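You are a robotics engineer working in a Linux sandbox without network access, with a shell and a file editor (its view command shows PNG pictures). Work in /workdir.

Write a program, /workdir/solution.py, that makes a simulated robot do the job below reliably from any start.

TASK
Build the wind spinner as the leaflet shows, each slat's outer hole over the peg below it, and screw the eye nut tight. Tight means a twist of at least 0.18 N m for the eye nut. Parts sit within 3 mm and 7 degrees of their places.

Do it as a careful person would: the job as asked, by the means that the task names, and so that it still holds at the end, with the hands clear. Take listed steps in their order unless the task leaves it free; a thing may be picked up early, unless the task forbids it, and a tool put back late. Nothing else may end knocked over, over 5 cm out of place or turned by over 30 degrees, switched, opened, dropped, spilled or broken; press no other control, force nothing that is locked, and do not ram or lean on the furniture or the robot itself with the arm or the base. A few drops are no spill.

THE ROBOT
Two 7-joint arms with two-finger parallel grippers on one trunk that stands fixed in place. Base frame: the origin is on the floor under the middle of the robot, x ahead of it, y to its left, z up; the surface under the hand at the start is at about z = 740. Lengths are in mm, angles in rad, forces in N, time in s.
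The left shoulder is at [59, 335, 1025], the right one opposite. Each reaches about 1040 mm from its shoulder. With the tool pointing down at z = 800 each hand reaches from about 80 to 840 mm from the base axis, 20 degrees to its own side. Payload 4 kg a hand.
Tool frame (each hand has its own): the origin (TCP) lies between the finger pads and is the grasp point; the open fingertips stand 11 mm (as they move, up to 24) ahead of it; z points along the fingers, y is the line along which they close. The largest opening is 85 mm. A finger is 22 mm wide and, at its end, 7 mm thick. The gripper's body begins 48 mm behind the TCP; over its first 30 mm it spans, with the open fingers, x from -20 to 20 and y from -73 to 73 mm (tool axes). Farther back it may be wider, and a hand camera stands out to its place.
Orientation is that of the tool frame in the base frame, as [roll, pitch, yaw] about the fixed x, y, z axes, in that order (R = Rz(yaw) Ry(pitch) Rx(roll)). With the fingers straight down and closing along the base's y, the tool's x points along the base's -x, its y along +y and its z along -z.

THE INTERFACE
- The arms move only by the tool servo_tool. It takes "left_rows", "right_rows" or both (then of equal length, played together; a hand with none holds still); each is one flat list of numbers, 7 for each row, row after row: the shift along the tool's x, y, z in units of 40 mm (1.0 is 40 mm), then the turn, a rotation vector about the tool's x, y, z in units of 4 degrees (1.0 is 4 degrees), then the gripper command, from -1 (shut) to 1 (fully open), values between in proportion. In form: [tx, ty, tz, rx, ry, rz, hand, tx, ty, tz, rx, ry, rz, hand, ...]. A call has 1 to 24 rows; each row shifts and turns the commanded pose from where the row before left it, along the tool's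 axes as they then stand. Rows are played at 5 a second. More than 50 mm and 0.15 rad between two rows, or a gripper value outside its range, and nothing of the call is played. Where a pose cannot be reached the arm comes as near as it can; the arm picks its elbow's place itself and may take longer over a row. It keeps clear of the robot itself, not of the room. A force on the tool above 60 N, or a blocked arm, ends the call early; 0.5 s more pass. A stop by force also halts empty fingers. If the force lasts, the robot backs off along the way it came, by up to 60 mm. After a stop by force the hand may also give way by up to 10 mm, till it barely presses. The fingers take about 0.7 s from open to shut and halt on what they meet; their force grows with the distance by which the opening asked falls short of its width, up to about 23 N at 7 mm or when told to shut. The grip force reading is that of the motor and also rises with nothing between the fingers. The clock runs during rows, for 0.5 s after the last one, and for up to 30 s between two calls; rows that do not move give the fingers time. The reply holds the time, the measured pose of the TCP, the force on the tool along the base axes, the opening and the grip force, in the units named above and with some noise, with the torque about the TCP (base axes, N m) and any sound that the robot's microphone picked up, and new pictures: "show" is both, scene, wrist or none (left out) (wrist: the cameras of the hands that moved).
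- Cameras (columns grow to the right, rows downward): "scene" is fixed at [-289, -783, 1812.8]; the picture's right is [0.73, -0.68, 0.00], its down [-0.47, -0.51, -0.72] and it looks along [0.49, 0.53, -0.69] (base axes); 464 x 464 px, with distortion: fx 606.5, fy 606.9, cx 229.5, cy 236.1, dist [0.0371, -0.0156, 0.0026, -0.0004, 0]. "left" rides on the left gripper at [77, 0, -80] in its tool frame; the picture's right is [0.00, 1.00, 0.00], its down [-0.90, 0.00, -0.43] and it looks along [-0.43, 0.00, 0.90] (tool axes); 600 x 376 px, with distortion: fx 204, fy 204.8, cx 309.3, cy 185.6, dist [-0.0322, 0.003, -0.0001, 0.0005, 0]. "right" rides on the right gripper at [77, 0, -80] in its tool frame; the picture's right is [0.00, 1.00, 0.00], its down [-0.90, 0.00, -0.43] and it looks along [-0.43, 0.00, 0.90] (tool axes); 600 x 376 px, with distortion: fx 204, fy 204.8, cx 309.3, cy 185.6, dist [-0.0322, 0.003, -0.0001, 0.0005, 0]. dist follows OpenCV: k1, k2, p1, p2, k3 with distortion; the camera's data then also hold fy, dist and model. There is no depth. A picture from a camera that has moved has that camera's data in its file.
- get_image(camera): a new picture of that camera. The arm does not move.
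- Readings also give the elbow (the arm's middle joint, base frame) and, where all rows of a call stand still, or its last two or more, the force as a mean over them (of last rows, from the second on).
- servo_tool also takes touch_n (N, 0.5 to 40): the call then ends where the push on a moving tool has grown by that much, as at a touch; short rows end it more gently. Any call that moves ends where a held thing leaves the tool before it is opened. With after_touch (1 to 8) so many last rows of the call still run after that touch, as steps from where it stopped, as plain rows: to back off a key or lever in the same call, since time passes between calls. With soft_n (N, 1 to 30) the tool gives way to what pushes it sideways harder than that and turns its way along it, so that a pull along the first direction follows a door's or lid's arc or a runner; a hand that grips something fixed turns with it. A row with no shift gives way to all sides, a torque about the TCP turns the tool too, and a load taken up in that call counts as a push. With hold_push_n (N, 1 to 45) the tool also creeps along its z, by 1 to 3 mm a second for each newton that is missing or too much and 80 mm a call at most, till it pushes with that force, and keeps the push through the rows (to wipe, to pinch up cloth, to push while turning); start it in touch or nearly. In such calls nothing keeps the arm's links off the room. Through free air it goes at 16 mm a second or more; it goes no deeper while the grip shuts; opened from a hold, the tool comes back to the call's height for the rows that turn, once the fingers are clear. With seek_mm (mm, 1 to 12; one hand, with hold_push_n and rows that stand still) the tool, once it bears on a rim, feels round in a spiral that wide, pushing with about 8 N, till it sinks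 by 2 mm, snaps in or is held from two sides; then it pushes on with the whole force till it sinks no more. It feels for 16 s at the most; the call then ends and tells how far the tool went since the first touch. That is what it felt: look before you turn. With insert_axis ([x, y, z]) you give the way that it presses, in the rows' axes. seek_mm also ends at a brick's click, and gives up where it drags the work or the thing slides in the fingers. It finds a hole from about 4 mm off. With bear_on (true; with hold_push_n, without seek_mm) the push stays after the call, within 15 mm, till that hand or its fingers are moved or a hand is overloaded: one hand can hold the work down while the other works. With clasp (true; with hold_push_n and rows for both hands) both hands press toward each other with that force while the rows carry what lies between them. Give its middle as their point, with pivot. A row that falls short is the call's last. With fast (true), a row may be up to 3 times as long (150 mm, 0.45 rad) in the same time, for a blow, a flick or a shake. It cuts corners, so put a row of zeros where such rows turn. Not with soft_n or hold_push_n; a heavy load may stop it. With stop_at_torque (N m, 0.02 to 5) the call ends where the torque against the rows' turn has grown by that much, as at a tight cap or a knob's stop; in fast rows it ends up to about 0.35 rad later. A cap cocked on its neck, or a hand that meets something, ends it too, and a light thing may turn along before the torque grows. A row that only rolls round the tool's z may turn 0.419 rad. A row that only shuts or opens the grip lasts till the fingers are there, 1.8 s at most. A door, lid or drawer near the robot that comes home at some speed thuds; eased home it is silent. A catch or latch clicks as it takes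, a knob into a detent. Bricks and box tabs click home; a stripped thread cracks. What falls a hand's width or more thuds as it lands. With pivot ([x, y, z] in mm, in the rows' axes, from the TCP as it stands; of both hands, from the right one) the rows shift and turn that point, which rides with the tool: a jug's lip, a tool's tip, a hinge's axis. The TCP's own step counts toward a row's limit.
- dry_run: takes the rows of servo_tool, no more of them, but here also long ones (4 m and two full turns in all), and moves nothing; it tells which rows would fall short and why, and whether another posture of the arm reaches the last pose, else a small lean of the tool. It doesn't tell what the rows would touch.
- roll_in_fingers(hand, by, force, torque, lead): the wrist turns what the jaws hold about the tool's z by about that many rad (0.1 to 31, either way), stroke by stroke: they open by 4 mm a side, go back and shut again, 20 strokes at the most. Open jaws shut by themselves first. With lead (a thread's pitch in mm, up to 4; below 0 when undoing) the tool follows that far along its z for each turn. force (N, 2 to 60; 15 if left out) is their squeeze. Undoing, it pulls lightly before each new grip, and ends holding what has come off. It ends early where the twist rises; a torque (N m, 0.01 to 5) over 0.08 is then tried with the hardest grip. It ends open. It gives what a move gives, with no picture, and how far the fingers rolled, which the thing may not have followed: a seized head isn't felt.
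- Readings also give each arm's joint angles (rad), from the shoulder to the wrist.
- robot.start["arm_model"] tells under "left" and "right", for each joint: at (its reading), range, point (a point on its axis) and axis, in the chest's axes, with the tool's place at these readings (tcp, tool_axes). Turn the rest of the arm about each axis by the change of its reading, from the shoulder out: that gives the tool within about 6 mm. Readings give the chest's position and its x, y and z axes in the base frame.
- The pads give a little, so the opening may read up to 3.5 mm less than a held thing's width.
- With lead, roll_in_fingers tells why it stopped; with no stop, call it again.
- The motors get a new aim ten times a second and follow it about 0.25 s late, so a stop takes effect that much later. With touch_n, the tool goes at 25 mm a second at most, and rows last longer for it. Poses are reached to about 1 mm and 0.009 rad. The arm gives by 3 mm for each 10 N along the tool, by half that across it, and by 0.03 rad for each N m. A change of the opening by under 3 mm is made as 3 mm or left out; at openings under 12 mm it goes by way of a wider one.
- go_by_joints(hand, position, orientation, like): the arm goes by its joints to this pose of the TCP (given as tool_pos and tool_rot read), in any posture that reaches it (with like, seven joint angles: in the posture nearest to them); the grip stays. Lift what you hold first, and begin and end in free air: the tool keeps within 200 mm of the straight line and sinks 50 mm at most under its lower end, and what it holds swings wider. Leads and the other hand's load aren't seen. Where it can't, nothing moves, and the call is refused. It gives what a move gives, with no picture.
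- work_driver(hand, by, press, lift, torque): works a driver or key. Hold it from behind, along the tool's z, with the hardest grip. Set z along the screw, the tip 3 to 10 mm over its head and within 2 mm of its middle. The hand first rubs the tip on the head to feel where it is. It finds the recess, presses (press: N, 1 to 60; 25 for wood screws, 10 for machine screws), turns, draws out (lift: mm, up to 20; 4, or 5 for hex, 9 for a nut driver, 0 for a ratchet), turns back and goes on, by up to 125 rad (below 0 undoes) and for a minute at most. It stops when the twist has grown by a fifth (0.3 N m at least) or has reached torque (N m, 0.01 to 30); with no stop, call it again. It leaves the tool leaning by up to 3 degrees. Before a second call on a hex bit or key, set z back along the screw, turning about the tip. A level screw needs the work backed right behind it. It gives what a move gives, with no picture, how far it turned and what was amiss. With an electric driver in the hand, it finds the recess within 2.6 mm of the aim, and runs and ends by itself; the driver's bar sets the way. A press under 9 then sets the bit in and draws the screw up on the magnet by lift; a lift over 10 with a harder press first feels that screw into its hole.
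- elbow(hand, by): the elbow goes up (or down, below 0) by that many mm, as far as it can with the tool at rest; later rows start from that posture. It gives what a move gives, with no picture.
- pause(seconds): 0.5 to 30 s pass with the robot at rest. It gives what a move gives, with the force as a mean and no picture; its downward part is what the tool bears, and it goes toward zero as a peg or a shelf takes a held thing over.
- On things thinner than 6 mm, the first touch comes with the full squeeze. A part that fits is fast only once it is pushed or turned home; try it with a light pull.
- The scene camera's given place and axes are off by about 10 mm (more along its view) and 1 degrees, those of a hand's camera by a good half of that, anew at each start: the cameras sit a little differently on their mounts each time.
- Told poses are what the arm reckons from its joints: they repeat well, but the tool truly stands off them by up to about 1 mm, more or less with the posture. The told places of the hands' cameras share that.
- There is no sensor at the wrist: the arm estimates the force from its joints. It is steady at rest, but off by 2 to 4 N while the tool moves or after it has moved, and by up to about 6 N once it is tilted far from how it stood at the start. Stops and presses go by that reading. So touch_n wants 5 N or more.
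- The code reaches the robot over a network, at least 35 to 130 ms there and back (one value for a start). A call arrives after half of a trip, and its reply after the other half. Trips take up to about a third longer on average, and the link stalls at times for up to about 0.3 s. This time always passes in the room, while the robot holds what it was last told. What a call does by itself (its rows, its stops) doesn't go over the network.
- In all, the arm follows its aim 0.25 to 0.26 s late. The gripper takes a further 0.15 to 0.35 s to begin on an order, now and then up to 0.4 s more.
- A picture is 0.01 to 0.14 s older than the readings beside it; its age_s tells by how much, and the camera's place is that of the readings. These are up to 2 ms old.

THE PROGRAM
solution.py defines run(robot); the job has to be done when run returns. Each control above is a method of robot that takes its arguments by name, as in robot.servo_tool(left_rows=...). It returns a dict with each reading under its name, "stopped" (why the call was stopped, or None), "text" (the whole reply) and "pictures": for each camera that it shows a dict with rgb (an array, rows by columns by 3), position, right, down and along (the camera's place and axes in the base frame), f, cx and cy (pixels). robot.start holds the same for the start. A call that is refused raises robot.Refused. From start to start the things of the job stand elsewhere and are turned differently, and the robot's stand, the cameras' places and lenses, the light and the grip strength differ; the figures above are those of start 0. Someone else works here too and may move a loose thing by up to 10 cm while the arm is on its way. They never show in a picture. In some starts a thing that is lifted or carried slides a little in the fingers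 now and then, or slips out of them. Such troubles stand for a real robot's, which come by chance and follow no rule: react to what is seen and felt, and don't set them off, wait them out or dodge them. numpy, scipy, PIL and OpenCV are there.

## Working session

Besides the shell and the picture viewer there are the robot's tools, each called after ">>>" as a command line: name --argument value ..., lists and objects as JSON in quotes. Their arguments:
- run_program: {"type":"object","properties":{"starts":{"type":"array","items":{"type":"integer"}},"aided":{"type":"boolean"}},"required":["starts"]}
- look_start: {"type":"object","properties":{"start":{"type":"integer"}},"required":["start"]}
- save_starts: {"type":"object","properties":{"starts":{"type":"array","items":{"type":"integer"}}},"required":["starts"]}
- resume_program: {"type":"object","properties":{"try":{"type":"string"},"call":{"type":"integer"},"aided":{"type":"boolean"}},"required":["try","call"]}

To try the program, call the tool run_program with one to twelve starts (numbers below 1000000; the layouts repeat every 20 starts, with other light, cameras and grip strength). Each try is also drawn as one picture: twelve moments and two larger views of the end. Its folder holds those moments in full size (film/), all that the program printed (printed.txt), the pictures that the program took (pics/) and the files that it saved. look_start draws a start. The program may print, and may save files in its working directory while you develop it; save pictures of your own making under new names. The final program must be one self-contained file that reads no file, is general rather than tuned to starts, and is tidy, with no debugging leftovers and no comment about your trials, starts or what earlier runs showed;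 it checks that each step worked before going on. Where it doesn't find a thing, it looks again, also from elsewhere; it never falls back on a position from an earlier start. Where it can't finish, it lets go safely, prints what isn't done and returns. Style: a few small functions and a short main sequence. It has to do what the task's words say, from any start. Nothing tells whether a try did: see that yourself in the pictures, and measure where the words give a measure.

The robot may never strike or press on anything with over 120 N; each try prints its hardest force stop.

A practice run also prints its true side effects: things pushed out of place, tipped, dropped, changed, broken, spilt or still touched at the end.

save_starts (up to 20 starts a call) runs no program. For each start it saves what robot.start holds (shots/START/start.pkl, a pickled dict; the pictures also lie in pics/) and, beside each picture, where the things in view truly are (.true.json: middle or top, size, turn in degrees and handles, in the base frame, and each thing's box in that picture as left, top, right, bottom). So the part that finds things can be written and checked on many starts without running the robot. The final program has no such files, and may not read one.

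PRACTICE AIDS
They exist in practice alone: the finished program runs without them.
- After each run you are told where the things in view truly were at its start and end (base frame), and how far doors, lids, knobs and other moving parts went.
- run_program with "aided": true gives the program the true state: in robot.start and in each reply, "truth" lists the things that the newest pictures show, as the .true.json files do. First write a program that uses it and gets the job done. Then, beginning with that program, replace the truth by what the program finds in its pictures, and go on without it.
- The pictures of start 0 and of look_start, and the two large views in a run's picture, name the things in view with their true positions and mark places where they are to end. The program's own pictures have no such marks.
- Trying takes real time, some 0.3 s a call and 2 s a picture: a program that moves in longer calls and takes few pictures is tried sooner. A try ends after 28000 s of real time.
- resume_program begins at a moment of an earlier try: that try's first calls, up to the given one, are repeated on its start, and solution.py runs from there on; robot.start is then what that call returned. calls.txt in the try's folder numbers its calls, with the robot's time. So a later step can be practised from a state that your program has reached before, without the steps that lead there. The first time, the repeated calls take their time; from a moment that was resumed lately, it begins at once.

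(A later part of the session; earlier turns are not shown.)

```bash
cd /workdir; cat src/h_act.py src/i_main.py
```

```text
# ---------------------------------------------------------------- picking up and laying down

def come_to(bench, way, *path):
    hand, at = way.hand, way.T @ way.grasp.pose
    bench.park(bench.other(hand))
    if not bench.travel(hand, way.entry, at, at @ shift(z=-HOVER), way.lift):
        raise Mishap(f'the {hand.name} hand found no way')
    hand.must_go(*path)


def close_in(bench, part, way):
    """Measures the part again from just before it. Gives the way to it, or None if that has to be planned anew."""
    hand, grasp, before = way.hand, way.grasp, part.T
    hand.gap = 85
    come_to(bench, way, part.T @ grasp.pose @ shift(z=-HOVER))
    views, covers = [hand.look()], bench.covers()
    seen = best_fit([part.at(part.T)], views, covers, COARSE[2:] + FINE, (4, 4, 0.5, 0.5, 0.5, 4))
    if not (seen and has_colour(seen, views, covers)):
        raise Mishap(f'the {part.name} part is not where it was')
    part.T = seen.T
    if part.name in LENGTH:
        orient(part, part.views + views)
    better = norm(offset(before, part.T)[3:]) < 0.5 and access(bench, hand, part, part.T, grasp)
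    return better or hand.must_go(way.entry)


def pick(bench, part, way):
    """Takes the part and lifts it. Tells whether it has."""
    way = close_in(bench, part, way)
    if not way:
        return False
    hand, at = way.hand, part.T @ way.grasp.pose
    bench.failed.append(at)     # till it has worked
    hand.set_gap(way.opening)
    hand.take(part, way.grasp)
    if hand.feel(way.lift, 15, stride=45) > 4:
        hand.feel(at, 7)
        hand.release(way.opening)
        raise Mishap(f'the {part.name} part does not come up')
    bench.failed.pop()
    bench.loose.remove(part)
    hand.way_back = [] if bench.on_rod(part.T) else [way]
    hand.must_go(way.entry)
    return True


def let_go(hand, way):
    """Opens the fingers and draws back to where the hand sees the part."""
    hand.release(way.opening)
    hand.must_go(hand.aim @ shift(z=-HOVER))
    hand.set_gap(85)
    return hand.look()


def lay_down(bench, hand):
    """Lays the load down upright in a free place, or else back where it lay."""
    part = hand.load
    for way in itertools.chain(itertools.islice(free_places(bench, hand), 3), hand.way_back):
        at = way.T @ inv(hand.grip)
        come_to(bench, way, way.lift)
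        if hand.feel(raised(at, -5), 7) < 15:
            part.T, part.views = way.T, [let_go(hand, way)]
            bench.loose.append(part)
            hand.must_go(way.entry)
            if not best_fit([part], part.views, bench.covers(), COARSE + FINE, (6, 6, 0.01, 0.01, 0.01, 6)):
                raise Mishap(f'the {part.name} part did not stay as it was laid down')
            return
        hand.must_go(way.lift, way.entry)
    put_aside(bench, hand)
    raise Mishap(f'the {part.name} part could not be laid down as planned')


def put_aside(bench, hand):
    """Lowers whatever the fingers hold, by feel, onto the emptiest part of the board."""
    things = [*boxes_of(bench.loose + bench.spinner()), bench.leaflet()]
    spots = [bench.board.T @ shift(x, y, 24) @ tool(yaw) for x, y, yaw in grid(range(-280, 281, 40), (-50, 0, 50), (0, 90))]
    spot = max((T for T in spots if hand.arm.room(T, raised(T, 250)) > 0), key=lambda T: clearance(hand.boxes(T), things))
    bench.park(bench.other(hand))
    if bench.travel(hand, raised(spot, 250), spot):
        hand.feel(spot, 7, stride=10)
        hand.release(85)
        hand.go(raised(spot, 250))


def hand_over(bench, giver):
    part, taker = giver.load, bench.other(giver)
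    giver.look()
    T, grasp = meeting(bench, giver, part, Grasp(inv(giver.grip), giver.width)) or (None, None)
    if not (grasp and bench.travel(giver, T @ inv(giver.grip))):
        raise Mishap('the hands cannot meet')
    giver.look()
    part.T = giver.pose @ giver.grip
    at = part.T @ grasp.pose
    taker.set_gap(grasp.width + 16)
    if not bench.travel(taker, at @ shift(z=-HOVER - 40), at):
        raise Mishap('the hands cannot meet')
    taker.take(part, grasp)
    giver.release(giver.width + 16)
    giver.must_go(giver.aim @ shift(z=-HOVER - 40))
    return taker


def rearrange(bench, wanted):
    """Takes the part up anyhow and lays it down upright in a free place; if it is hemmed in, one of its neighbours."""
    gaps = {part: clearance(part.boxes(), wanted.boxes()) for part in bench.loose if part is not wanted}
    for part in [wanted, *sorted((part for part in gaps if gaps[part] < 30), key=gaps.get)]:
        way = any_pick(bench, part)
        if way:
            break
    else:
        bench.failed.clear()
        raise Mishap(f'no hand can get at the {wanted.name} part')
    if pick(bench, part, way):
        hand = way.hand if from_above(way.grasp) else hand_over(bench, way.hand)
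        bench.park(bench.other(hand))
        hand.look()
        lay_down(bench, hand)


# ---------------------------------------------------------------- work on the rod

# shifts to try, one after the other, when a hole does not meet the rod at once
PROBES = [(0, 0), (1.4, 0), (-1.4, 0), (0, 1.4), (0, -1.4), (2.8, 0), (-2.8, 0),
          (1.6, 2), (-1.6, 2), (1.6, -2), (-1.6, -2)]
TIGHT = 0.3    # N m; well over the 0.18 that is asked, as the reading is rough


def sight_rod(bench, hand):
    """Looks at the rod from both sides. Gives the way to the load's place on it."""
    way = seat_access(bench, hand, hand.load, Grasp(inv(hand.grip), hand.width))
    if not (way and bench.travel(hand, way.lift @ shift(y=70), way.lift, way.T @ way.grasp.pose)):
        raise Mishap('the hand cannot bring the part to the rod')
    views = [hand.look()]
    hand.must_go(way.lift @ shift(y=-70))
    views.append(hand.look())
    if not bench.follow(views):
        bench.find_spinner(views)
        raise Mishap('the spinner is not where it was')
    seat = bench.planned()[0].T if hand.load.name in LENGTH else pose(bench.planned()[0].T[:3, 3], way.T[:3, :3])
    way = access(bench, hand, hand.load, raised(seat, 1.5), Grasp(inv(hand.grip), hand.width))
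    if not way or abs(way.T[:2, 3] - apply(way.T @ way.grasp.pose, [0, 0, tip_reach(hand.width)])[:2]).max() > 12:
        raise Mishap('the part has moved too far in the fingers')
    return way._replace(T=seat)


def height_over(hand, T):
    return (hand.pose @ hand.grip)[2, 3] - T[2, 3]


def touch_rod(bench, hand, T):
    """Lowers the load onto the rod's end, over T. Tells how far it has sunk below that end."""
    top = bench.over_rod(T, 0)
    if height_over(hand, top) < 4:
        hand.must_go(raised(hand.aim, 5 - height_over(hand, top)))
    hand.must_go(raised(top, 5) @ inv(hand.grip))
    hand.feel(raised(top, -8) @ inv(hand.grip), 7 if hand.load.name == 'nut' else 10, stride=2)
    return -height_over(hand, top)


def slip_on_rod(bench, hand, seat):
    """Feels the hole onto the rod; the nut sinks only a little deeper than beside it. Gives the seat as it was felt."""
    enough = touch_rod(bench, hand, seat @ shift(y=5.5)) + 2 if hand.load.name == 'nut' else 5
    for probe in PROBES:
        if touch_rod(bench, hand, seat @ shift(*probe)) > enough:
            return seat @ shift(*probe)
    hand.must_go(raised(hand.aim, 25))
    raise Mishap('the hole does not meet the rod')


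def set_down(hand, seat):
    """Guides the load down the rod, and turns it a little either way till it sinks over the peg."""
    for angle in (0, 2, -2, 4, -4, 0):
        at = seat @ turn('z', angle) @ inv(hand.grip)
        hand.feel(raised(at, min(PEG_HIGH + 3, height_over(hand, seat) + 4)), 12, stride=45)
        hand.feel(raised(at, -3), 12, stride=2)
        if not hand.holds() or height_over(hand, seat) < 2.8:
            return
    raise Mishap('the part does not sink to its place')


def twist(hand, angle, press, limit):
    """Turns the nut on, bearing down by so many mm that the spinner stays. Gives the angle and the last torque read."""
    pressed = raised(hand.aim, -press)
    hand.go(pressed, stride=2)
    if hand.reading['stopped']:
        raise Mishap('the hand was stopped over the nut')
    hand.aim = pressed
    hand.go(pressed @ turn('z', angle / 2), pressed @ turn('z', angle), stop_at_torque=limit)
    turned, torque = wrap(heading(pressed[:, 0]) - heading(hand.pose[:, 0]) - 90) + 90, hand.read('moment')[2]
    hand.aim = pressed @ turn('z', turned)
    hand.go(hand.pose)
    return turned, torque


def put_on_rod(bench, hand):
    way = sight_rod(bench, hand)
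    seat = slip_on_rod(bench, hand, way.T)
    if hand.load.name == 'nut':
        twist(hand, 170, 3, 0.3)
    else:
        set_down(hand, seat)
    found = bench.inspect([let_go(hand, way)])
    hand.must_go(way.entry)
    if not found:
        raise Mishap('the part is not on the rod')


def screw_down(hand, nut, grasp, seat):
    """Turns the nut stroke by stroke, in short ones once it resists, till it holds the twist that is asked."""
    resists = False
    for _ in range(30):
        back = (90, 180) if hand.arm.winding(hand.read('joint angles')) > 45 else (0,)
        hand.must_go(*(nut.T @ turn('z', angle) @ grasp.pose for angle in back))
        nut.T, height = nut.T @ turn('z', back[-1]), max(nut.T[2, 3] - seat[2, 3], 0)
        hand.grab(nut, grasp)
        angle, limit = (25, 0.45) if resists else (min(90 - hand.arm.winding(hand.read('joint angles')), 180), 0.3)
        turned, torque = twist(hand, angle, np.interp(height, (3, 6), (20, 8)), limit)
        hand.release(46)
        nut.T = raised(nut.T, -min(turned / 360 * PITCH, height)) @ turn('z', -turned)
        borne = torque - hand.read('moment')[2]
        if borne > TIGHT:
            return
        resists = borne > TIGHT / 2 or turned < angle - 8
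    raise Mishap('the nut does not get tight')


def screw_tight(bench, nut):
    seat = bench.planned()[0].T
    way = best(access(bench, hand, nut, level(nut.T), grasp) for hand in bench.hands for grasp in nut.proper_grasps())
    if not (way and close_in(bench, nut, way)):
        raise Mishap('no hand can get at the nut')
    nut.T = level(nut.T)
    way.hand.set_gap(46)
    screw_down(way.hand, nut, way.grasp, seat)
    seen = bench.see_on_rod([let_go(way.hand, way._replace(opening=46))])
    if not seen or seen.T[2, 3] > seat[2, 3] + 3:
        raise Mishap('the nut is not down on the bead')
    bench.stack.append(bench.loose.pop())


# ---------------------------------------------------------------- the job

def in_the_way(bench, part):
    """Whether no hand could get at the part any more once the next slat is on."""
    later = grown(boxes_of(bench.stack + bench.planned()[:1]), 6)
    near = norm(part.T[:2, 3] - bench.rod.T[:2, 3]) < 260
    return near and not any(direct_picks(bench, part, part.T, later)) and not any_pick(bench, part, later)


def next_step(bench):
    name = bench.needed()[0]
    parts = [part for part in bench.loose if part.name == name]
    if not parts:
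        raise Mishap(f'the {name} part has not been seen yet')
    part = min(parts, key=lambda part: norm((part.T - bench.rod.T)[:2, 3]))
    if name == 'nut' and bench.on_rod(part.T):
        return screw_tight(bench, part)
    for other in bench.loose:
        if other is not part and in_the_way(bench, other) and any_pick(bench, other):
            return rearrange(bench, other)
    way = best(direct_picks(bench, part, part.T))
    if not way:
        rearrange(bench, part)
    elif pick(bench, part, way):
        put_on_rod(bench, way.hand)


def free_hands(bench):
    """Draws the hands back from what they were at, and lays down what they still hold."""
    for hand in bench.hands:
        if hand.holds() and bench.on_rod(hand.pose @ hand.grip):
            above = bench.over_rod(hand.pose @ hand.grip, 25)
            if hand.load.name == 'nut' and height_over(hand, above) < -25:
                hand.release(46)
            else:
                hand.feel(above @ inv(hand.grip), 15, stride=45)
        if not hand.load:
            hand.go(hand.aim @ shift(z=-HOVER))
    for hand in bench.hands:
        if hand.load:
            lay_down(bench, hand)
        elif hand.gap == 0 and hand.read('opening') > 3:
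            put_aside(bench, hand)


def build(bench):
    """Works step by step; after a mishap it empties the hands and looks at everything again."""
    for attempt in range(15):
        try:
            if attempt:
                free_hands(bench)
            bench.survey()
            for _ in range(4 * len(bench.needed())):
                next_step(bench)
                if not bench.needed():
                    return
        except Mishap as mishap:
            print(f'Trying again: {mishap}.')
    with contextlib.suppress(Mishap):
        free_hands(bench)
    raise Halt('too much went wrong')


def run(robot):
    bench = Bench(robot)
    try:
        build(bench)
        print('The wind spinner is built and its eye nut is tight.')
    except Halt as halt:
        print(f'Stopped: {halt}. Not done: {", ".join(bench.needed())}.')
    for hand in bench.hands:
        with contextlib.suppress(Mishap):
            bench.park(hand)
```

```bash
cd /workdir; cat src/c_vision.py src/e_find.py
```

```text
# ---------------------------------------------------------------- pictures and model fitting

class View:
    """A picture of a hand's camera."""

    def __init__(self, picture, hand):
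        self.hand, self.tool = hand, hand.pose
        self.cover = [(self.tool @ T, half + 1) for T, half in [*finger_boxes(float(hand.read('opening'))), PALM]]
        axes = Rotation.from_matrix(np.c_[picture['right'], picture['down'], picture['along']])
        self.told = pose(picture['position'], axes.as_matrix())
        self.lens = np.array([[picture['f'], 0, picture['cx']], [0, picture['fy'], picture['cy']], [0, 0, 1]])
        self.dist = np.array(picture['dist'], float)
        self.rgb = picture['rgb'].astype(np.float32)
        hand.grey = self.board_colour()
        self.rgb /= np.float32(hand.grey)
        self.hsv = cv2.cvtColor(cv2.GaussianBlur(self.rgb, (0, 0), 0.6), cv2.COLOR_RGB2HSV)
        self.masks = {}

    def board_colour(self):
        """How the grey board comes out in this picture."""
        points = self.hand.ground[self.shows(self.hand.ground)]
        colours = self.sample(self.rgb, points).clip(1) if len(points) else np.zeros((0, 3))
        grey = self.hand.grey
        for within in (0.35, 0.15, 0.08):
            near = np.ptp(np.log(colours / grey), axis=1) < within
            grey = np.median(colours[near], 0) if near.sum() > 40 else grey
        return grey

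    @property
    def camera(self):
        return self.told @ self.hand.mount

    @property
    def eye(self):
        return self.camera[:3, 3]

    def mask(self, name):
        """How much each pixel looks like the named part, 0 to 1."""
        if name not in self.masks:
            hue, within, least, most, darkest, brightest = COLOURS[name]
            h, s, v = cv2.split(self.hsv)
            margins = [(within - abs(wrap(h - hue))) / 5, (s - least) / 0.16, (most - s) / 0.16,
                       (v - darkest) / 0.1, (brightest - v) / 0.3]
            mask = np.prod([np.clip(margin + 0.5, 0, 1) for margin in margins], 0)
            self.masks[name] = np.maximum(mask, self.mask('glint')) if name == 'nut' else mask
        return self.masks[name]

    def pixels(self, points):
        local = apply(inv(self.camera), points)
        flat = np.clip(local[..., :2] / np.maximum(local[..., 2:], 1), -2, 2)
        x, y = flat[..., 0], flat[..., 1]
        (k1, k2, p1, p2, k3), r = self.dist, x * x + y * y
        bulge = 1 + r * (k1 + r * (k2 + r * k3))
        bent = np.stack([x * bulge + 2 * p1 * x * y + p2 * (r + 2 * x * x),
                         y * bulge + 2 * p2 * x * y + p1 * (r + 2 * y * y)], -1)
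        return bent * self.lens[[0, 1], [0, 1]] + self.lens[:2, 2]

    def shows(self, points, covers=()):
        at = self.pixels(points)
        inside = ((at > 4) & (at < np.array(self.rgb.shape[1::-1]) - 5)).all(1)
        return inside & ~hidden(points, self.eye, [*self.cover, *covers])

    def weights(self, points, covers=()):
        """How well the points show: best from near and from straight above."""
        sight = self.eye - points
        return self.shows(points, covers) * (300 * sight[:, 2] / (sight ** 2).sum(1)) ** 2

    def sample(self, image, points):
        return read_pixels(image, self.pixels(points))


def read_pixels(image, at):
    grid = np.float32(at if at.ndim == 3 else at[None])
    values = cv2.remap(image, grid, None, cv2.INTER_CUBIC, borderMode=cv2.BORDER_REPLICATE)
    return values if at.ndim == 3 else values[0]


def find_edges(image, at, across, reach):
    """Distance in pixels along 'across' to the nearest strong edge, NaN where there is none.

    In a mask the edge must lead from inside to outside; in a colour picture any change counts.
    """
    steps = np.arange(-reach - 1.5, reach + 1.6, 0.5)
    line = at[:, None] + steps[:, None] * across[:, None]
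    profile = sum(read_pixels(image, line + a * across[:, None, ::-1] * [1, -1]) for a in (-0.8, 0, 0.8)) / 3
    change = profile[:, :-3] - profile[:, 3:]
    change, least = (norm(change, axis=2), 0.09) if image.ndim == 3 else (change, 0.12)
    steps = (steps[4:-1] + steps[1:-4]) / 2
    before, here, after = change[:, :-2], change[:, 1:-1], change[:, 2:]
    peaks = here * (here >= after) * (here > before) * (here > least)
    best = np.arange(len(at)), np.argmax(peaks * np.exp(-0.5 * (steps / reach) ** 2), 1)
    bend = np.minimum(before[best] - 2 * here[best] + after[best], -1e-6)
    return np.where(peaks[best] > 0, steps[best[1]] + 0.25 * (before[best] - after[best]) / bend, np.nan)


def measure(part, view, reach, covers=()):
    """Edge samples of the part in the view: their places, pixels per mm of shift, and misses in pixels.

    A wide search follows the outline of the part's colour, a narrow one all of its edges.
    """
    edges = part.edges(apply(inv(part.T), view.eye))
    by_colour = reach > 3 and part.name in (*ORDER, 'nut')
    edges = edges[edges[:, 9 if by_colour else 10] > 0]
    points = apply(part.T, edges[:, :3])
    shown = view.shows(points, covers)
    if shown.sum() < 10 or norm(points[0] - view.eye) > 620:
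        return np.zeros((0, 3)), np.zeros((0, 3)), np.zeros(0)
    edges, points = edges[shown], points[shown]
    at = view.pixels(points)
    slope = np.stack([view.pixels(points + 0.1 * e) - at for e in np.eye(3)], -1) * 10
    along, out = (np.einsum('nij,nj->ni', slope, edges[:, k:k + 3] @ part.T[:3, :3].T) for k in (3, 6))
    across = unit(along[:, ::-1] * [1, -1])
    across *= np.where((across * out).sum(1) < 0, -1, 1)[:, None]
    miss = find_edges(view.mask(part.name) if by_colour else view.rgb, at, across, reach)
    return points, np.einsum('ni,nij->nj', across, slope), miss


FREE, FLAT = (20, 20, 20, 20, 20, 20), (20, 20, 0.01, 0.01, 0.01, 20)
COARSE, FINE = (12, 9, 6, 4, 4), (3, 2.5, 2, 1.5, 1.5)


def fit(parts, views, reaches, slack=FREE, axes=np.eye(3), covers=(), calibrate=False):
    """Moves the parts (and the cameras on their mounts) till the edges in the views agree with them.

    slack says how far (mm, degrees) a part may stray from its present pose along and about the axes.
    """
    hands = list({view.hand.name: view.hand for view in views}.values()) if calibrate else []
    things, frame = len(parts) + len(hands), np.kron(np.eye(2), axes)
    stiff = [frame @ np.diag((np.array(s) * np.repeat([1, np.pi / 180], 3)) ** -2.0) @ frame.T
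             for s in [slack] * len(parts) + [(6, 6, 6, 0.8, 0.8, 0.8)] * len(hands)]
    prior = np.einsum('ab,aij->aibj', np.eye(things), stiff).reshape(6 * things, -1)
    homes = [part.T for part in parts]
    for reach in reaches:
        slopes, misses = [np.zeros((0, 6 * things))], [np.zeros(0)]
        for (k, part), view in itertools.product(enumerate(parts), views):
            points, slope, miss = measure(part, view, reach, covers)
            rows = np.zeros((len(points), things, 6))
            rows[:, k] = np.c_[slope, np.cross(points - part.T[:3, 3], slope)]
            if calibrate:
                own = np.kron(np.eye(2), view.told[:3, :3])
                rows[:, len(parts) + hands.index(view.hand)] = -np.c_[slope, np.cross(points - view.eye, slope)] @ own
            slopes.append(rows[np.isfinite(miss)].reshape(-1, 6 * things))
            misses.append(miss[np.isfinite(miss)])
        strayed = np.concatenate([offset(home, part.T) for home, part in zip(homes, parts)]
                                 + [offset(np.eye(4), hand.mount) for hand in hands])
        step = robust_step(np.vstack(slopes), np.concatenate(misses), prior, strayed, reach).reshape(-1, 6)
        for part, change in zip(parts, step):
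            part.T = moved(part.T, change)
        for hand, change in zip(hands, step[len(parts):]):
            hand.mount = moved(hand.mount, change)


def robust_step(slopes, misses, prior, strayed, reach):
    """A least squares step that pays little heed to stray edges."""
    step = np.zeros(len(prior))
    for spread in reach * np.array([0.8, 0.5, 0.3, 0.25]):
        weighted = slopes.T / (1 + ((misses - slopes @ step) / spread) ** 2) / (0.5 * reach) ** 2
        step = np.linalg.solve(weighted @ slopes + prior, weighted @ misses - prior @ strayed)
    return step


def agreement(part, views, covers=()):
    """The share of the part's edges that the views show just where its pose puts them."""
    miss = np.concatenate([[]] + [measure(part, view, 2, covers)[2] for view in views])
    return float((abs(miss) < 0.8).mean()) if len(miss) else 0.0


def votes(name, points, views, covers=(), doubt=0.05):
    """How far the views agree that the points have the named colour, 0 to 1."""
    weights = [view.weights(points, covers) for view in views]
    return sum(w * view.sample(view.mask(name), points) for w, view in zip(weights, views)) / (sum(weights) + doubt)


def best_views(place, views, count=6):
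    return sorted(views, key=lambda view: -view.weights(place[None])[0])[:count]


# ---------------------------------------------------------------- finding the parts

class TopView:
    """What a set of views shows on a level plane."""
    CELL = 4
    XS, YS = np.arange(120, 840, CELL), np.arange(-720, 720, CELL)

    def __init__(self, views, z, covers=()):
        self.views, self.covers, self.points = views, covers, grid(self.XS, self.YS, z)
        self.shape = len(self.XS), len(self.YS)
        self.pixels = [view.pixels(self.points).reshape(*self.shape, 2) for view in views]
        weights = np.array([view.weights(self.points, covers).reshape(self.shape) for view in views])
        self.weights = weights / (weights.sum(0) + 0.05)
        self.allowed = np.ones(self.shape, bool)

    def within(self, boxes, margin):
        inside = np.zeros(len(self.points), bool)
        for T, half in boxes:
            inside |= (abs((self.points - T[:3, 3]) @ T[:3, :3]) < half + [margin, margin, 30]).all(1)
        return inside.reshape(self.shape)

    def patches(self, name, length, width, headings, least, count=1):
        """The poses of the best patches of that colour: rectangles, or discs if square. They score 1 at most."""
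        seen = sum(w * read_pixels(view.mask(name), at) for w, view, at in zip(self.weights, self.views, self.pixels))
        reach = int(np.hypot(length, width) / 2 + 14) // self.CELL
        cells = grid(*[np.arange(-reach, reach + 1) * self.CELL] * 2, 0)
        scores = []
        for angle in headings:
            x, y, _ = abs(apply(turn('z', -angle), cells)).T
            out = np.hypot(x, y) - width / 2 if length == width else np.maximum(x - length / 2, y - width / 2)
            inside, around = out < 0, (out > 3) & (out < 12)
            kernel = (inside / inside.sum() - around / around.sum()).reshape(2 * reach + 1, -1)
            scores.append((cv2.filter2D(seen * self.allowed, -1, kernel) * self.allowed).ravel())
        angles, scores, found = np.array(headings)[np.argmax(scores, 0)], np.max(scores, 0), []
        while len(found) < count and scores.max() > least:
            cell = scores.argmax()
            found.append(pose(self.points[cell]) @ turn('z', angles[cell]))
            scores[norm(self.points - self.points[cell], axis=1) < max(length / 4, 25) / (1 + (count > 5))] = 0
        return found


def best_fit(guesses, views, covers, reaches=COARSE + FINE, slack=FREE, enough=0.85):
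    """Fits one guess after the other, and returns the part that agrees best with the views."""
    best, most = None, 0.45
    for part in guesses:
        near = best_views(part.T[:3, 3], views)
        fit([part], near, reaches, slack, covers=covers)
        score = agreement(part, near, covers)
        if score > most:
            best, most = part, score
        if score > enough:
            break
    return best


def has_colour(part, views, covers):
    """Whether the part's colour shows just inside its outline."""
    seen = []
    for view in best_views(part.T[:3, 3], views):
        edges = part.edges(apply(inv(part.T), view.eye))
        points = apply(part.T, (edges[:, :3] - 2 * edges[:, 6:9])[edges[:, 9] > 0])
        seen += [*view.sample(view.mask(part.name), points)[view.shows(points, covers)]]
    return bool(seen) and np.mean(seen) > 0.4


def find_held(part, view):
    """Measures a part between the pads, along which it may have slid or swung."""
    best, most = None, 0.45
    for x, z, angle, reaches in [(0, 0, 0, FINE), (0, 0, 0, COARSE + FINE), *SLIDES]:
        guess = part.at(view.tool @ shift(x, 0, z) @ turn('y', angle) @ inv(view.tool) @ part.T)
        fit([guess], [view], reaches, (3, 0.5, 3, 1, 5, 1), view.tool[:3, :3])
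        score = agreement(guess, [view])
        if score > most:
            best, most = guess, score + 0.03
        if score > 0.8:
            break
    return best


SLIDES = [(x, z, angle, COARSE[2:] + FINE) for x, z, angle in
          [(5, 0, 0), (-5, 0, 0), (0, 5, 0), (0, -5, 0), (0, 0, 8), (0, 0, -8), (10, 0, 0), (-10, 0, 0)]]


def orient(slat, views):
    """Turns the slat's model end for end or face for face, to where the views show the peg and the outer hole."""
    slat.views = views

    def evidence(T):
        total = 0.3 * (tilt(T) < 8) + 0.2 * (tilt(T) < 90)      # a slat seldom lies with its peg down, and never flat
        for view in views:
            eye = apply(inv(T), view.eye)
            face = THICK if eye[2] > THICK / 2 else 0
            spots = apply(T, [[ARM, 0, face], [ARM / 2, 0, face], *(slat.peg + grid((0, 8, -8), 0, 5))])
            weights = view.weights(spots, slat.at(T).boxes()[:1])
            hole, paint, peg, *beside = view.sample(view.rgb, spots).clip(0.01)
            total += weights[0] * abs(unit(eye)[2]) ** 2 * (0.8 - hole.max() / paint.max())
            stands_out = min(*norm(beside - peg, axis=1) / norm(beside, axis=1) / 0.25, 1)
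            total += weights[2] * (stands_out * (0.5 + view.sample(view.mask('peg'), spots)[2]) - 0.4)
        return total
    flips = [np.eye(4)] + [shift(z=THICK / 2) @ turn(axis, 180) @ shift(z=-THICK / 2) for axis in 'xyz']
    slat.T = max((slat.T @ flip for flip in flips), key=evidence)


def slat_guesses(name, top, count):
    patches = top.patches(name, LENGTH[name], WIDTH, range(0, 180, 6), 0.25, count)
    return [Slat(name, T @ shift(z=-THICK / 2)) for T in patches]


def find_slat(name, top):
    rolls = [shift(z=THICK / 2 - sink) @ turn('x', roll) @ shift(z=-THICK / 2)
             for roll, sink in ((0, 0), (0, 15), (35, 10), (-35, 10), (90, 0))]
    guesses = (guess.at(guess.T @ roll) for guess in slat_guesses(name, top, 3) for roll in rolls)
    slat = best_fit(guesses, top.views, top.covers)
    if slat:
        orient(slat, best_views(slat.T[:3, 3], top.views))
    return slat


def find_bead(name, top):
    ways = [np.eye(4), shift(z=-15)] + [turn('zx', angle, 90) @ shift(y=6) for angle in range(0, 180, 30)]
    guesses = (Bead(name, T @ way @ shift(z=-BEAD_HIGH / 2))
               for T in top.patches(name, 30, 30, [0], 0.2, 3) for way in ways)
    return best_fit(guesses, top.views, top.covers, COARSE[2:] + FINE, enough=0.65)


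def find_nut(name, top):
    guesses = (nut_near(T[:3, 3], top) for T in top.patches(name, 28, 28, [0], 0.12, 3))
    return best_fit(guesses, top.views, top.covers, (), enough=0.55)


def nut_near(place, top):
    """Tries the nut's shape in all the ways it can lie against the votes in the space around the place."""
    views, steps = best_views(place, top.views), np.arange(-45, 46, 3)
    space = grid(steps, steps, steps)
    filled = votes('nut', place + space, views, top.covers).reshape([len(steps)] * 3)
    solid, shifts = space[Nut.contains(space / 2)] / 2, space[(abs(space) <= 15).all(1)]
    guesses = []
    for angle, lean in itertools.product(range(0, 360, 20), (0, 107, 132)):
        lying = turn('zx', angle, lean) @ shift(z=-18)
        cells = np.round((apply(lying, solid[::23])[None] + shifts[:, None] + 45) / 3).astype(int).clip(0, 30)
        scores = filled[tuple(np.moveaxis(cells, 2, 0))].mean(1)
        guesses.append(Nut('nut', pose(place + shifts[scores.argmax()]) @ lying))

    def overlap(nut):
        total = 0
        for view in views:
            at = np.unique(view.pixels(apply(nut.T, solid)).round() @ [1, 1j])
            total += (read_pixels(view.mask('nut'), np.c_[at.real, at.imag]) - 0.35).sum() * norm(view.eye - place)
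        return total
    guesses = sorted(guesses, key=overlap)[-5:]
    for nut in guesses:
        fit([nut], views, COARSE[2:] + FINE, covers=top.covers)
    return max(guesses, key=overlap)


def find_foot(views, board):
    top = TopView(views, board.T[2, 3] + 19)
    top.allowed = top.within(board.boxes(), 0)
    guesses = (Foot('foot', raised(T, -19)) for T in top.patches('foot', 80, 80, [0], 0.1, 30))
    foot = best_fit(guesses, views, (), COARSE[2:] + FINE, FLAT, enough=0.72)
    if foot:
        views = best_views(foot.T[:3, 3], views)
        around = edge_arc([0, 0, FOOT_HIGH + PEG_HIGH - 2], ARM, 120)[:, :3]
        seen = np.maximum(votes('peg', apply(foot.T, around), views) - 0.2, 0)
        foot.T = foot.T @ turn('z', heading(seen @ around))
        fit([foot], views, FINE, FLAT)
        return foot if seen.any() else None


def find_board(views):
    """Finds the board, and on the way learns from the slats how the cameras sit on their mounts."""
    top = TopView(views, TABLE_Z + BOARD_SIZE[2] + 9)
    slats = []
    for name in ORDER[:-1]:
        top.allowed = ~top.within(boxes_of(slats), 5)
        slats += slat_guesses(name, top, 1)
    fit(slats, views, COARSE + FINE, calibrate=True)
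    slats = [slat for slat in slats if agreement(slat, views) > 0.6]
    if len(slats) < 5:
        return None
    for slat in slats:
        orient(slat, best_views(slat.T[:3, 3], views))
    fit(slats, views, FINE[2:], calibrate=True)
    top = TopView(views, np.median([slat.T[2, 3] for slat in slats]))
    for T in top.patches('board', *BOARD_SIZE[:2], np.arange(-105, -74, 1.5), 0.1):
        board = Board('board', T)
        fit([board], views, COARSE[2:] + FINE, FLAT, covers=grown(boxes_of(slats), 4))
        return board


def lay_flat(part, views, heights, covers):
    """Sets the model flat on one of the surfaces if the views agree with that as well."""
    for z in heights:
        if tilt(part.T) < 12 and abs(part.T[2, 3] - z) < 4:
            flat = part.at(raised(level(part.T), z - part.T[2, 3]))
            fit([flat], views, FINE, FLAT, covers=covers)
            if agreement(flat, views, covers) > agreement(part, views, covers) - 0.15:
                part.T = flat.T
```

```bash
cd /workdir; cat src/f_bench.py src/g_plan.py; cat dbg.py; cat x_res.py
```

```text
# ---------------------------------------------------------------- the bench

# place, yaw, lean and roll of the left hand for a look around; the right hand mirrors them
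LOOKS = [(330, 250, 1000, 0, -25, 0), (400, 200, 1060, 10, -5, 20), (430, 260, 1000, 60, -25, -15),
         (430, 330, 995, 110, -10, -15), (470, 250, 1000, 175, -25, 0), (380, 220, 995, 215, 5, 15),
         (400, 120, 1000, 260, -20, 0)]
VANTAGES = [(0, 0), (20, 130), (30, -130)]      # shifts of those looks, to look again from elsewhere


class Bench:
    """The hands, and what is known of the things before them."""

    def __init__(self, robot):
        self.hands = [Hand(robot, name) for name in ('left', 'right')]
        self.board = self.foot = self.rod = None
        self.loose, self.stack = [], []     # the parts still to go on the rod, and those that sit right on it
        self.failed = []                    # tool poses at which a grasp has failed

    def other(self, hand):
        return self.hands[hand is self.hands[0]]

    def needed(self):
        return [*ORDER, 'nut'][len(self.stack):]

    def spinner(self):
        return [self.foot, self.rod, *self.stack]

    def leaflet(self):
        """It leans back from behind the board."""
        if not self.board:
            return box((650, -400, 0), (1000, 400, 1010))
        back = self.board.T @ shift(0, BOARD_SIZE[1] / 2 + 3, -BOARD_SIZE[2]) @ turn('x', -27)
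        return box((-232, 0, 0), (232, 120, 302), back)

    def covers(self):
        return [*self.board.boxes(), self.leaflet(), *boxes_of(self.spinner())]

    def obstacles(self, part):
        """All that a hand must miss on its way to the part."""
        table = box((0, -1000, 0), (1100, 1000, self.board.T[2, 3] - BOARD_SIZE[2]))
        others = boxes_of(other for other in self.loose if other is not part)
        return [table, *grown(self.board.boxes(), [2, 2, 0]), *self.covers()[1:], *grown(others, [1.5, 1.5, 0.5])]

    def planned(self):
        """The parts still needed, each where it belongs. A slat's outer hole goes over the peg below it."""
        T, parts = self.foot.T @ shift(z=FOOT_HIGH), []
        for k, name in enumerate([*ORDER, 'nut']):
            if k < len(self.stack):
                T = pose(T[:3, 3], self.stack[k].T[:3, :3])
            else:
                parts.append(new_part(name, pose([*self.rod.T[:2, 3], T[2, 3]], T[:3, :3])))
            T = T @ shift(z=BEAD_HIGH if name == 'bead' else THICK) @ turn('z', PEG_TURN)
        return parts

    def on_rod(self, T):
        return norm(T[:2, 3] - self.rod.T[:2, 3]) < 6

    def over_rod(self, T, gap):
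        return raised(T, self.foot.T[2, 3] + ROD_HIGH + gap - T[2, 3])

    def travel(self, hand, goal, *then):
        """Takes the hand to the pose, high over everything on the table."""
        airspace = [box((0, -1000, 0), (1100, 1000, TABLE_Z + BOARD_SIZE[2] + ROD_HIGH + 3)), self.leaflet()]
        other = self.other(hand)
        return hand.fly(goal, airspace + other.boxes(other.aim), then)

    def park(self, hand):
        rest = shift(380, hand.side * 520, 1060) @ tool(hand.side * 120)
        if norm(offset(hand.aim, rest)[:3]) > 10 and not self.travel(hand, rest):
            raise Mishap(f'the {hand.name} hand cannot get out of the way')

    def look_around(self, dx, dy):
        views = []
        for hand in self.hands:
            self.park(self.other(hand))
            hand.gap, s = 85, hand.side
            for x, y, z, yaw, lean, roll in LOOKS:
                if self.travel(hand, shift(x + dx, s * (y + dy), z) @ tool(s * yaw, lean) @ turn('x', s * roll)):
                    views.append(hand.look())
        return views

    def survey(self):
        """Finds everything anew, and looks from further places while something is missing or seen only from afar."""
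        views = []
        for vantage in VANTAGES:
            views += self.look_around(*vantage)
            found = self.find_all(views)
            clear = [part for part in self.loose if sum(view.weights(part.T[None, :3, 3]) for view in views) > 1]
            if found and len(clear) == len(self.needed()):
                return
        if not found or self.needed()[0] not in [part.name for part in self.loose]:
            raise Halt(f'the spinner or the {self.needed()[0]} part is nowhere to be seen')

    def find_all(self, views):
        self.board, self.loose = self.board or find_board(views), []
        if self.foot:
            self.inspect(views)
        if not (self.board and self.find_spinner(views)):
            return False
        for hand in self.hands:
            hand.ground = apply(self.board.T, grid(range(-390, 391, 8), range(-150, 151, 8), 0))
        missing = self.needed()[len(self.loose):]
        for height in range(9, FOOT_HIGH + 20 + THICK * len(self.stack), 22):
            top = missing and TopView(views, self.board.T[2, 3] + height, self.covers())
            missing = [name for name in missing if not self.find_part(name, top)]
        return True

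    def find_part(self, name, top):
        top.allowed = ~top.within(boxes_of(self.loose), 5)
        part = {'bead': find_bead, 'nut': find_nut}.get(name, find_slat)(name, top)
        if not part or clearance(part.boxes(), boxes_of(self.stack + self.loose + [self.foot])) < -6:
            return False
        z = self.board.T[2, 3]
        lay_flat(part, best_views(part.T[:3, 3], top.views), (z, z - BOARD_SIZE[2]), top.covers)
        self.loose.append(part)
        return True

    def see_on_rod(self, views):
        """The next part, if the views show it on the rod."""
        seat, covers = self.planned()[0], self.covers()
        ways = [(0, 0)] + [(PEG_HIGH / 2, angle) for angle in sorted(range(-84, 90, 12), key=abs)]
        guesses = (seat.at(raised(seat.T, z) @ turn('z', angle)) for z, angle in ways)
        part = best_fit(guesses, views, covers, COARSE[2:] + FINE, (2, 2, 5, 2, 2, 10), enough=0.7)
        if part and self.on_rod(part.T) and part.T[2, 3] > seat.T[2, 3] - 4 and has_colour(part, views, covers):
            return part

    def inspect(self, views):
        """Looks for the next part on the rod. It joins the stack if it sits right; a nut counts as loose yet."""
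        seat, part = self.planned()[0].T, self.see_on_rod(views)
        if not part:
            return False
        askew = part.T[2, 3] > seat[2, 3] + 3 or abs(heading((inv(seat) @ part.T)[:, 0])) > 5
        if part.name == 'nut' or part.name in LENGTH and askew:
            self.loose.append(part)
        else:
            part.T = pose(seat[:3, 3], level(part.T)[:3, :3])
            self.stack.append(part)
        return True

    def find_spinner(self, views):
        """Finds the foot, or the spinner by its top slat."""
        perched = boxes_of(part for part in self.loose if self.on_rod(part.T))
        if not (self.stack or perched):
            foot = find_foot(views, self.board)
            if foot:
                self.foot, self.rod = foot, Rod('rod', foot.T)
            return bool(foot)
        if self.follow(views, perched):
            return True
        for old in self.stack[:len(ORDER) - 1][-1:]:
            new = find_slat(old.name, TopView(views, old.T[2, 3] + 9))
            if new and abs(new.T[2, 3] - old.T[2, 3]) < 4 and tilt(new.T) < 12:
                self.move_spinner(old.T, new.T)
                return self.follow(views)

    def move_spinner(self, old, new):
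        motion = raised(level(new), old[2, 3] - new[2, 3]) @ inv(level(old))
        for part in self.spinner():
            part.T = motion @ part.T

    def follow(self, views, covers=()):
        """Measures the spinner's top part and the rod's end. Tells whether they are about where they were."""
        old = self.stack[-1] if self.stack else self.foot
        views, new = best_views(old.T[:3, 3], views), old.at(old.T)
        covers = [*covers, *self.rod.boxes()]
        fit([new], views, COARSE[2:] + FINE, (5, 5, 1, 0.02, 0.02, 5), covers=covers)
        if agreement(new, views, covers) < 0.5:
            return False
        self.move_spinner(old.T, new.T)
        self.rod.T = raised(new.T, self.foot.T[2, 3] - new.T[2, 3])
        covers = covers[:-1] + boxes_of(self.stack)
        fit([self.rod], views, (5, 4) + FINE, (1, 1, 0.01, 0.01, 0.01, 0.01), covers=covers)
        return True


# ---------------------------------------------------------------- planning

CRUISE, HOVER = 990, 70     # a hand comes in at this height, and looks at a part from this far back

Access = collections.namedtuple('Access', 'rating hand grasp T opening entry lift')


def alike(A, B):
    """Whether two tool poses bring the fingertips to the same spots."""
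    return norm(apply(A, [0, 0, 24]) - apply(B, [0, 0, 24])) < 8 and abs(A[:3, 1] @ B[:3, 1]) > 0.9


def access(bench, hand, part, T, grasp, later=()):
    """How the hand gets to the part at pose T and away with it, also if the later boxes stand. None if it cannot."""
    at = T @ grasp.pose
    if at[2, 2] > -0.55 or at[1, 3] * hand.side < -250 or sum(alike(at, other) for other in bench.failed) > 1:
        return None
    hover = at @ shift(z=-HOVER)
    entry = raised(hover, max(CRUISE - hover[2, 3], 0))
    entry = entry if hand.arm.room(entry) > -0.5 else pointing_down(entry)
    lift = bench.over_rod(T, 25) @ grasp.pose if bench.on_rod(T) else raised(at, 40)
    room = hand.arm.room(at, lift, *between(hover, entry, 3))
    if room < -0.5:
        return None
    way_out = between(at, lift, 7) + between(lift, entry, 7)
    tall = [*bench.rod.boxes(), *boxes_of(bench.stack), *later]
    if not bench.on_rod(T) and clearance(boxes_of(part.at(P @ inv(grasp.pose)) for P in way_out), tall) < 3:
        return None
    carrying = [solid for P in way_out for solid in hand_boxes(P, grasp.width)]
    for spare in (8, 5, 3):
        opening = min(grasp.width + 2 * spare, 85)
        boxes = [solid for P in between(at, hover, 4) + between(hover, entry, 5) for solid in hand_boxes(P, opening)]
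        if clearance(boxes + carrying, [*bench.obstacles(part), *later]) > 0.3:
            air = min(clearance(boxes, [bench.leaflet(), *tall]), 20)
            rating = room + (opening - grasp.width) / 8 + air / 20 + at[1, 3] * hand.side / 500 - at[2, 2]
            return Access(rating, hand, grasp, T, opening, entry, lift)


def best(options):
    return max(filter(None, options), key=lambda option: option.rating, default=None)


def seat_access(bench, hand, part, grasp):
    """The best way to the part's place on the rod. The bead may take any heading, the nut one to turn on from."""
    seat = next(planned.T for planned in bench.planned() if planned.name == part.name)
    ways = filter(None, (access(bench, hand, part, raised(seat, 1.5) @ turn('z', angle), grasp)
                         for angle in range(0, 360, 360 if part.name in LENGTH else 45)))
    return best(way for way in ways if part.name != 'nut' or hand.arm.winding(hand.arm.posture(way.lift)[0]) < -45)


def direct_picks(bench, part, T, later=()):
    """The ways to take the part at pose T so that it can go on the rod."""
    for hand, grasp in itertools.product(bench.hands, part.proper_grasps()):
        pick = access(bench, hand, part, T, grasp, later)
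        seat = pick and seat_access(bench, hand, part, grasp)
        if seat:
            yield pick._replace(rating=pick.rating + seat.rating)


def from_above(grasp):
    return grasp.pose[2, 2] < -0.8


def any_pick(bench, part, later=()):
    """The best way to take the part so that it can be laid down upright, by this hand or the other, or None."""
    picks = [access(bench, hand, part, part.T, grasp, later) for hand in bench.hands for grasp in part.other_grasps()]
    picks = [pick._replace(rating=pick.rating + 3 * from_above(pick.grasp) + grip_rating(part, pick.grasp))
             for pick in filter(None, picks)]
    for pick in sorted(picks, key=lambda pick: -pick.rating):
        if from_above(pick.grasp) or meeting(bench, pick.hand, part, pick.grasp):
            return pick


def grip_rating(part, grasp):
    """Grasps are the surer the nearer the fingertips come to the part's middle."""
    middle = np.mean([T[:3, 3] for T, _ in part.at(np.eye(4)).boxes()[:1]], 0)
    x, _, z = apply(inv(grasp.pose), middle)
    return min(tip_reach(grasp.width) - z, 4) / 4 - abs(x) / 40


def meeting(bench, giver, part, grasp):
    """Where the hands can meet in the air, and the taker's grasp from above: (the part's pose, grasp), or None."""
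    taker, options = bench.other(giver), []
    A = grasp.pose
    given = [solid for P in between(A, A @ shift(z=-HOVER), 4) for solid in hand_boxes(P, grasp.width + 16)]
    for other in filter(from_above, part.other_grasps()):
        B = other.pose
        if not -0.75 < A[:3, 2] @ B[:3, 2] < 0.5 or other.width == 6:
            continue
        taken = [solid for P in between(B, B @ shift(z=-HOVER), 4) for solid in hand_boxes(P, other.width + 16)]
        gap = clearance(given, taken)
        if gap < 3:
            continue
        up, across = -unit(A[:3, 2] + B[:3, 2]), unit(B[:3, 2] - A[:3, 2]) * giver.side
        frame = pose((A + B)[:3, 3] / 2, np.c_[np.cross(across, up), across, up])
        for pitch, y in itertools.product((0, 25, -25), (100, -100)):
            T = shift(470, y, CRUISE + 40) @ turn('y', pitch) @ inv(frame)
            room = min(hand.arm.room(T @ P, T @ P @ shift(z=-HOVER - 40)) for hand, P in ((giver, A), (taker, B)))
            if room > -0.3:
                rating = room + min(gap, 8) / 4 + grip_rating(part, other) - other.pose[2, 2]
                options.append((rating + abs(y - bench.rod.T[1, 3]) / 500, len(options), T, other))
    return max(options)[2:] if options else None


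def free_places(bench, hand):
    """Ways to lay the load down upright where it can be taken properly, however high the spinner has grown."""
    part, grasp = hand.load, Grasp(inv(hand.grip), hand.width)
    later = grown(boxes_of(bench.planned()[:-1]), 6)
    others = [*boxes_of(other for other in bench.loose if other is not part), *bench.foot.boxes(), bench.leaflet()]
    places = []
    for (x, y, _), angle in itertools.product(grid(range(-360, 361, 40), range(-120, 121, 40), 0), range(0, 360, 45)):
        T = bench.board.T @ shift(x, y) @ turn('z', angle)
        ends = [(x, y) + sign * part.length / 2 * turn('z', angle)[:2, 0] for sign in (1, -1)]
        if (np.abs(ends) < np.array(BOARD_SIZE[:2]) / 2 - 20).all():
            far = norm(T[:2, 3] - (450, hand.side * 220))
            places.append((min(clearance(part.at(T).boxes(), others), 35) - far / 15, len(places), T))
    for _, _, T in sorted(places, reverse=True):
        way = clearance(part.at(T).boxes(), others) > 12 and access(bench, hand, part, raised(T, 3), grasp, later)
        if way and way.rating > 3 and any(direct_picks(bench, part, T, later)):
            yield way._replace(T=T)


# ======== development only
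import pickle, time, traceback
np.set_printoptions(suppress=True,linewidth=220,precision=2)
LOG=[]; B=[None]; T0=time.time()
def six(T,U=np.eye(4)): return offset(U,T)*[1,1,1,57.3,57.3,57.3]
def desc(p): return f"{p.name} {p.T[:3,3]} h{heading(p.T[:,0]):.1f} t{tilt(p.T):.1f}"
def say(*a):
    n=NC[0]; t=max(h.reading['time'] for h in B[0].hands) if B[0] else 0
    print(f'[{n} {t:.0f}s r{time.time()-T0:.0f}]',*a,flush=True)
NC=[0]; TR=open('trace.txt','w')
def state(h): return f"{h.name[0]} p{h.pose[:3,3]} F{h.read('wrist_force')} M{h.read('moment')} op{h.read('opening')} gf{h.read('grip_force')} {h.reading['stopped'] or ''}"
class Counted:
    def __init__(s,r): s.r=r; s.start=r.start; s.Refused=r.Refused
    def __getattr__(s,n):
        f=getattr(s.r,n)
        def g(**k):
            NC[0]+=1
            try: out=f(**k)
            except s.r.Refused as e: say('REFUSED',n,e); raise
            hs=[h for h in ('left','right') if k.get('hand')==h or f'{h}_rows' in k]
            opts={a:b for a,b in k.items() if a not in('left_rows','right_rows','show','position','orientation','like','hand')}
            for h in hs: TR.write(f"{NC[0]} {out['time']:.1f} {n[:5]} {h[0]} n{len(k.get(h+'_rows',[]))//7} {opts or ''} p{np.array(out[h+'_tool_pos'])} r{np.degrees(out[h+'_tool_rot']).round(1)} F{np.array(out[h+'_wrist_force'])} M{np.array(out[h+'_moment'])} op{out[h+'_opening']} gf{out[h+'_grip_force']} q{np.array(out[h+'_joint angles'])} {out['stopped'] or ''}\n"); TR.flush()
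            if out.get('stopped') and 'as was asked' not in str(out['stopped']): say('  stopped:',n,out['stopped'])
            if 'sound' in out.get('text','').lower() or 'thud' in out.get('text','').lower() or 'crack' in out.get('text','').lower(): say('  TEXT',[l for l in out['text'].split('\n') if any(w in l.lower() for w in('sound','thud','crack'))])
            return out
        return g
def wrap_fn(owner,name,after=None,before=None):
    f=owner[name] if isinstance(owner,dict) else getattr(owner,name)
    def g(*a,**k):
        c=before(*a,**k) if before else None
        r=f(*a,**k)
        if after: after(r,c,*a,**k)
        return r
    owner.__setitem__(name,g) if isinstance(owner,dict) else setattr(owner,name,g)
G=globals()
_look=Hand.look
def look(s):
    g=s.grip if s.load else None
    try: v=_look(s)
    finally:
        d=dict(s.reading['pictures'][s.name]); d.update(hand=s.name,tool=s.pose,opening=float(s.read('opening')),mount=s.mount,call=NC[0],load=s.load and s.load.name,grip=s.grip,grey=s.grey); LOG.append(d)
    if g is not None:
        v2=View(s.reading['pictures'][s.name],s)
        say('   look',len(LOG)-1,'inhand',six(inv(g)@s.grip),'ag',round(agreement(s.load.at(v.tool@s.grip),[v2]),2))
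    return v
Hand.look=look
def snap(b,tag=''):
    pickle.dump(dict(hands=[dict(aim=h.aim,gap=h.gap,mount=h.mount,grey=h.grey,ground=h.ground,load=h.load and (h.load.name,h.load.T),grip=h.grip,width=h.width) for h in b.hands],
        board=b.board.T,foot=b.foot.T,rod=b.rod.T,loose=[(p.name,p.T) for p in b.loose],stack=[(p.name,p.T) for p in b.stack]),open(f'snap_{NC[0]}.pkl','wb'))
wrap_fn(Bench,'__init__',lambda r,c,s,robot:B.__setitem__(0,s))
wrap_fn(Bench,'survey',lambda r,c,s:say('survey',len(s.loose),'of',len(s.needed()),desc(s.foot),[desc(p) for p in s.loose if tilt(p.T)>1 or p.T[2,3]<750]))
wrap_fn(G,'next_step',None,lambda b:(say('== step',len(b.stack),b.needed()[0]),snap(b)))
wrap_fn(G,'pick',lambda r,c,b,p,w:say('  picked',r,'hover fix',six(inv(c)@p.T),state(w.hand)),lambda b,p,w:(say('  pick',desc(p),w.hand.name,f'lean {180-tilt(w.grasp.pose):.0f} w{w.grasp.width} op{w.opening} r{w.rating:.1f}'),p.T)[1])
wrap_fn(Bench,'follow',lambda r,c,s,v,*a:say('   follow',r,'rod moved',(s.rod.T-c[0])[:2,3],'rod-top',(s.rod.T-(s.stack or [s.foot])[-1].T)[:2,3],'turn',round(wrap(heading(s.foot.T[:,0])-c[1]),1)),lambda s,v,*a:(s.rod.T,heading(s.foot.T[:,0])))
wrap_fn(G,'slip_on_rod',lambda r,c,b,h,seat:say('   on rod; probe',(inv(seat)@r)[:2,3],state(h)))
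wrap_fn(G,'set_down',lambda r,c,h,seat:say('   set down; calls',NC[0]-c,'height',h.load and round(height_over(h,seat),1),state(h)),lambda h,s:NC[0])
wrap_fn(Bench,'inspect',lambda r,c,s,v:len(s.stack)>c or say('   inspect',r,'NOT STACKED'),lambda s,v:len(s.stack))
wrap_fn(G,'hand_over',lambda r,c,b,g:say('  handed over',state(r)),lambda b,g:say('  hand over'))
wrap_fn(G,'lay_down',lambda r,c,b,h:say('  laid',desc(b.loose[-1])),lambda b,h:say('  lay down'))
wrap_fn(G,'put_aside',None,lambda b,h:say('  put aside'))
wrap_fn(G,'touch_rod',lambda r,c,b,h,T:(h.load.name=='nut' or r<5) and say('    touch',round(r,1),state(h)))
wrap_fn(G,'twist',lambda r,c,h,a,p,l:(TQ.__setitem__(0,r[1]),say('   twist',round(a),round(p),l,'->',round(r[0]),r[1],state(h))))
wrap_fn(Hand,'release',lambda r,c,s,g:g==46 and say('      borne',round(TQ[0]-s.read('moment')[2],2)))
wrap_fn(Bench,'see_on_rod',lambda r,c,s,v:r and say('   see',r.name,six(inv(s.planned()[0].T)@r.T),round(agreement(r,v,s.covers()),2)))
TQ=[0]
wrap_fn(Hand,'arrive',lambda r,c,s,goal,ran:(not r) and TR.write(f'   not arrived: miss {six(goal,s.pose)}\n'))
def resume(robot,path,call):
    S=pickle.load(open(f'{path}/snap_{call}.pkl','rb')); NC[0]=call
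    k=int(path.split('start')[1].split('_')[0])
    if 'arm_model' not in robot.start:
        robot.start={**pickle.load(open(f'{path}/start.pkl','rb')),**robot.start}
    b=Bench(robot)
    for h,d in zip(b.hands,S['hands']):
        for k,v in d.items(): setattr(h,k,v)
        if h.load: h.load=new_part(*h.load)
    b.board,b.foot,b.rod=Board('board',S['board']),Foot('foot',S['foot']),Rod('rod',S['rod'])
    b.loose=[new_part(*p) for p in S['loose']]; b.stack=[new_part(*p) for p in S['stack']]
    return b
_run=run
def run(robot):
    pickle.dump({k:v for k,v in robot.start.items() if k!='pictures'},open('start.pkl','wb'))
    try: _run(Counted(robot))
    except Exception: traceback.print_exc(); print(traceback.format_exc())
    finally: pickle.dump(LOG,open('log.pkl','wb'))
def _run(robot):
    b=resume(robot,'/workdir/runs/017_start0',399)
    while b.needed(): next_step(b)
    for h in b.hands: b.park(h)
```

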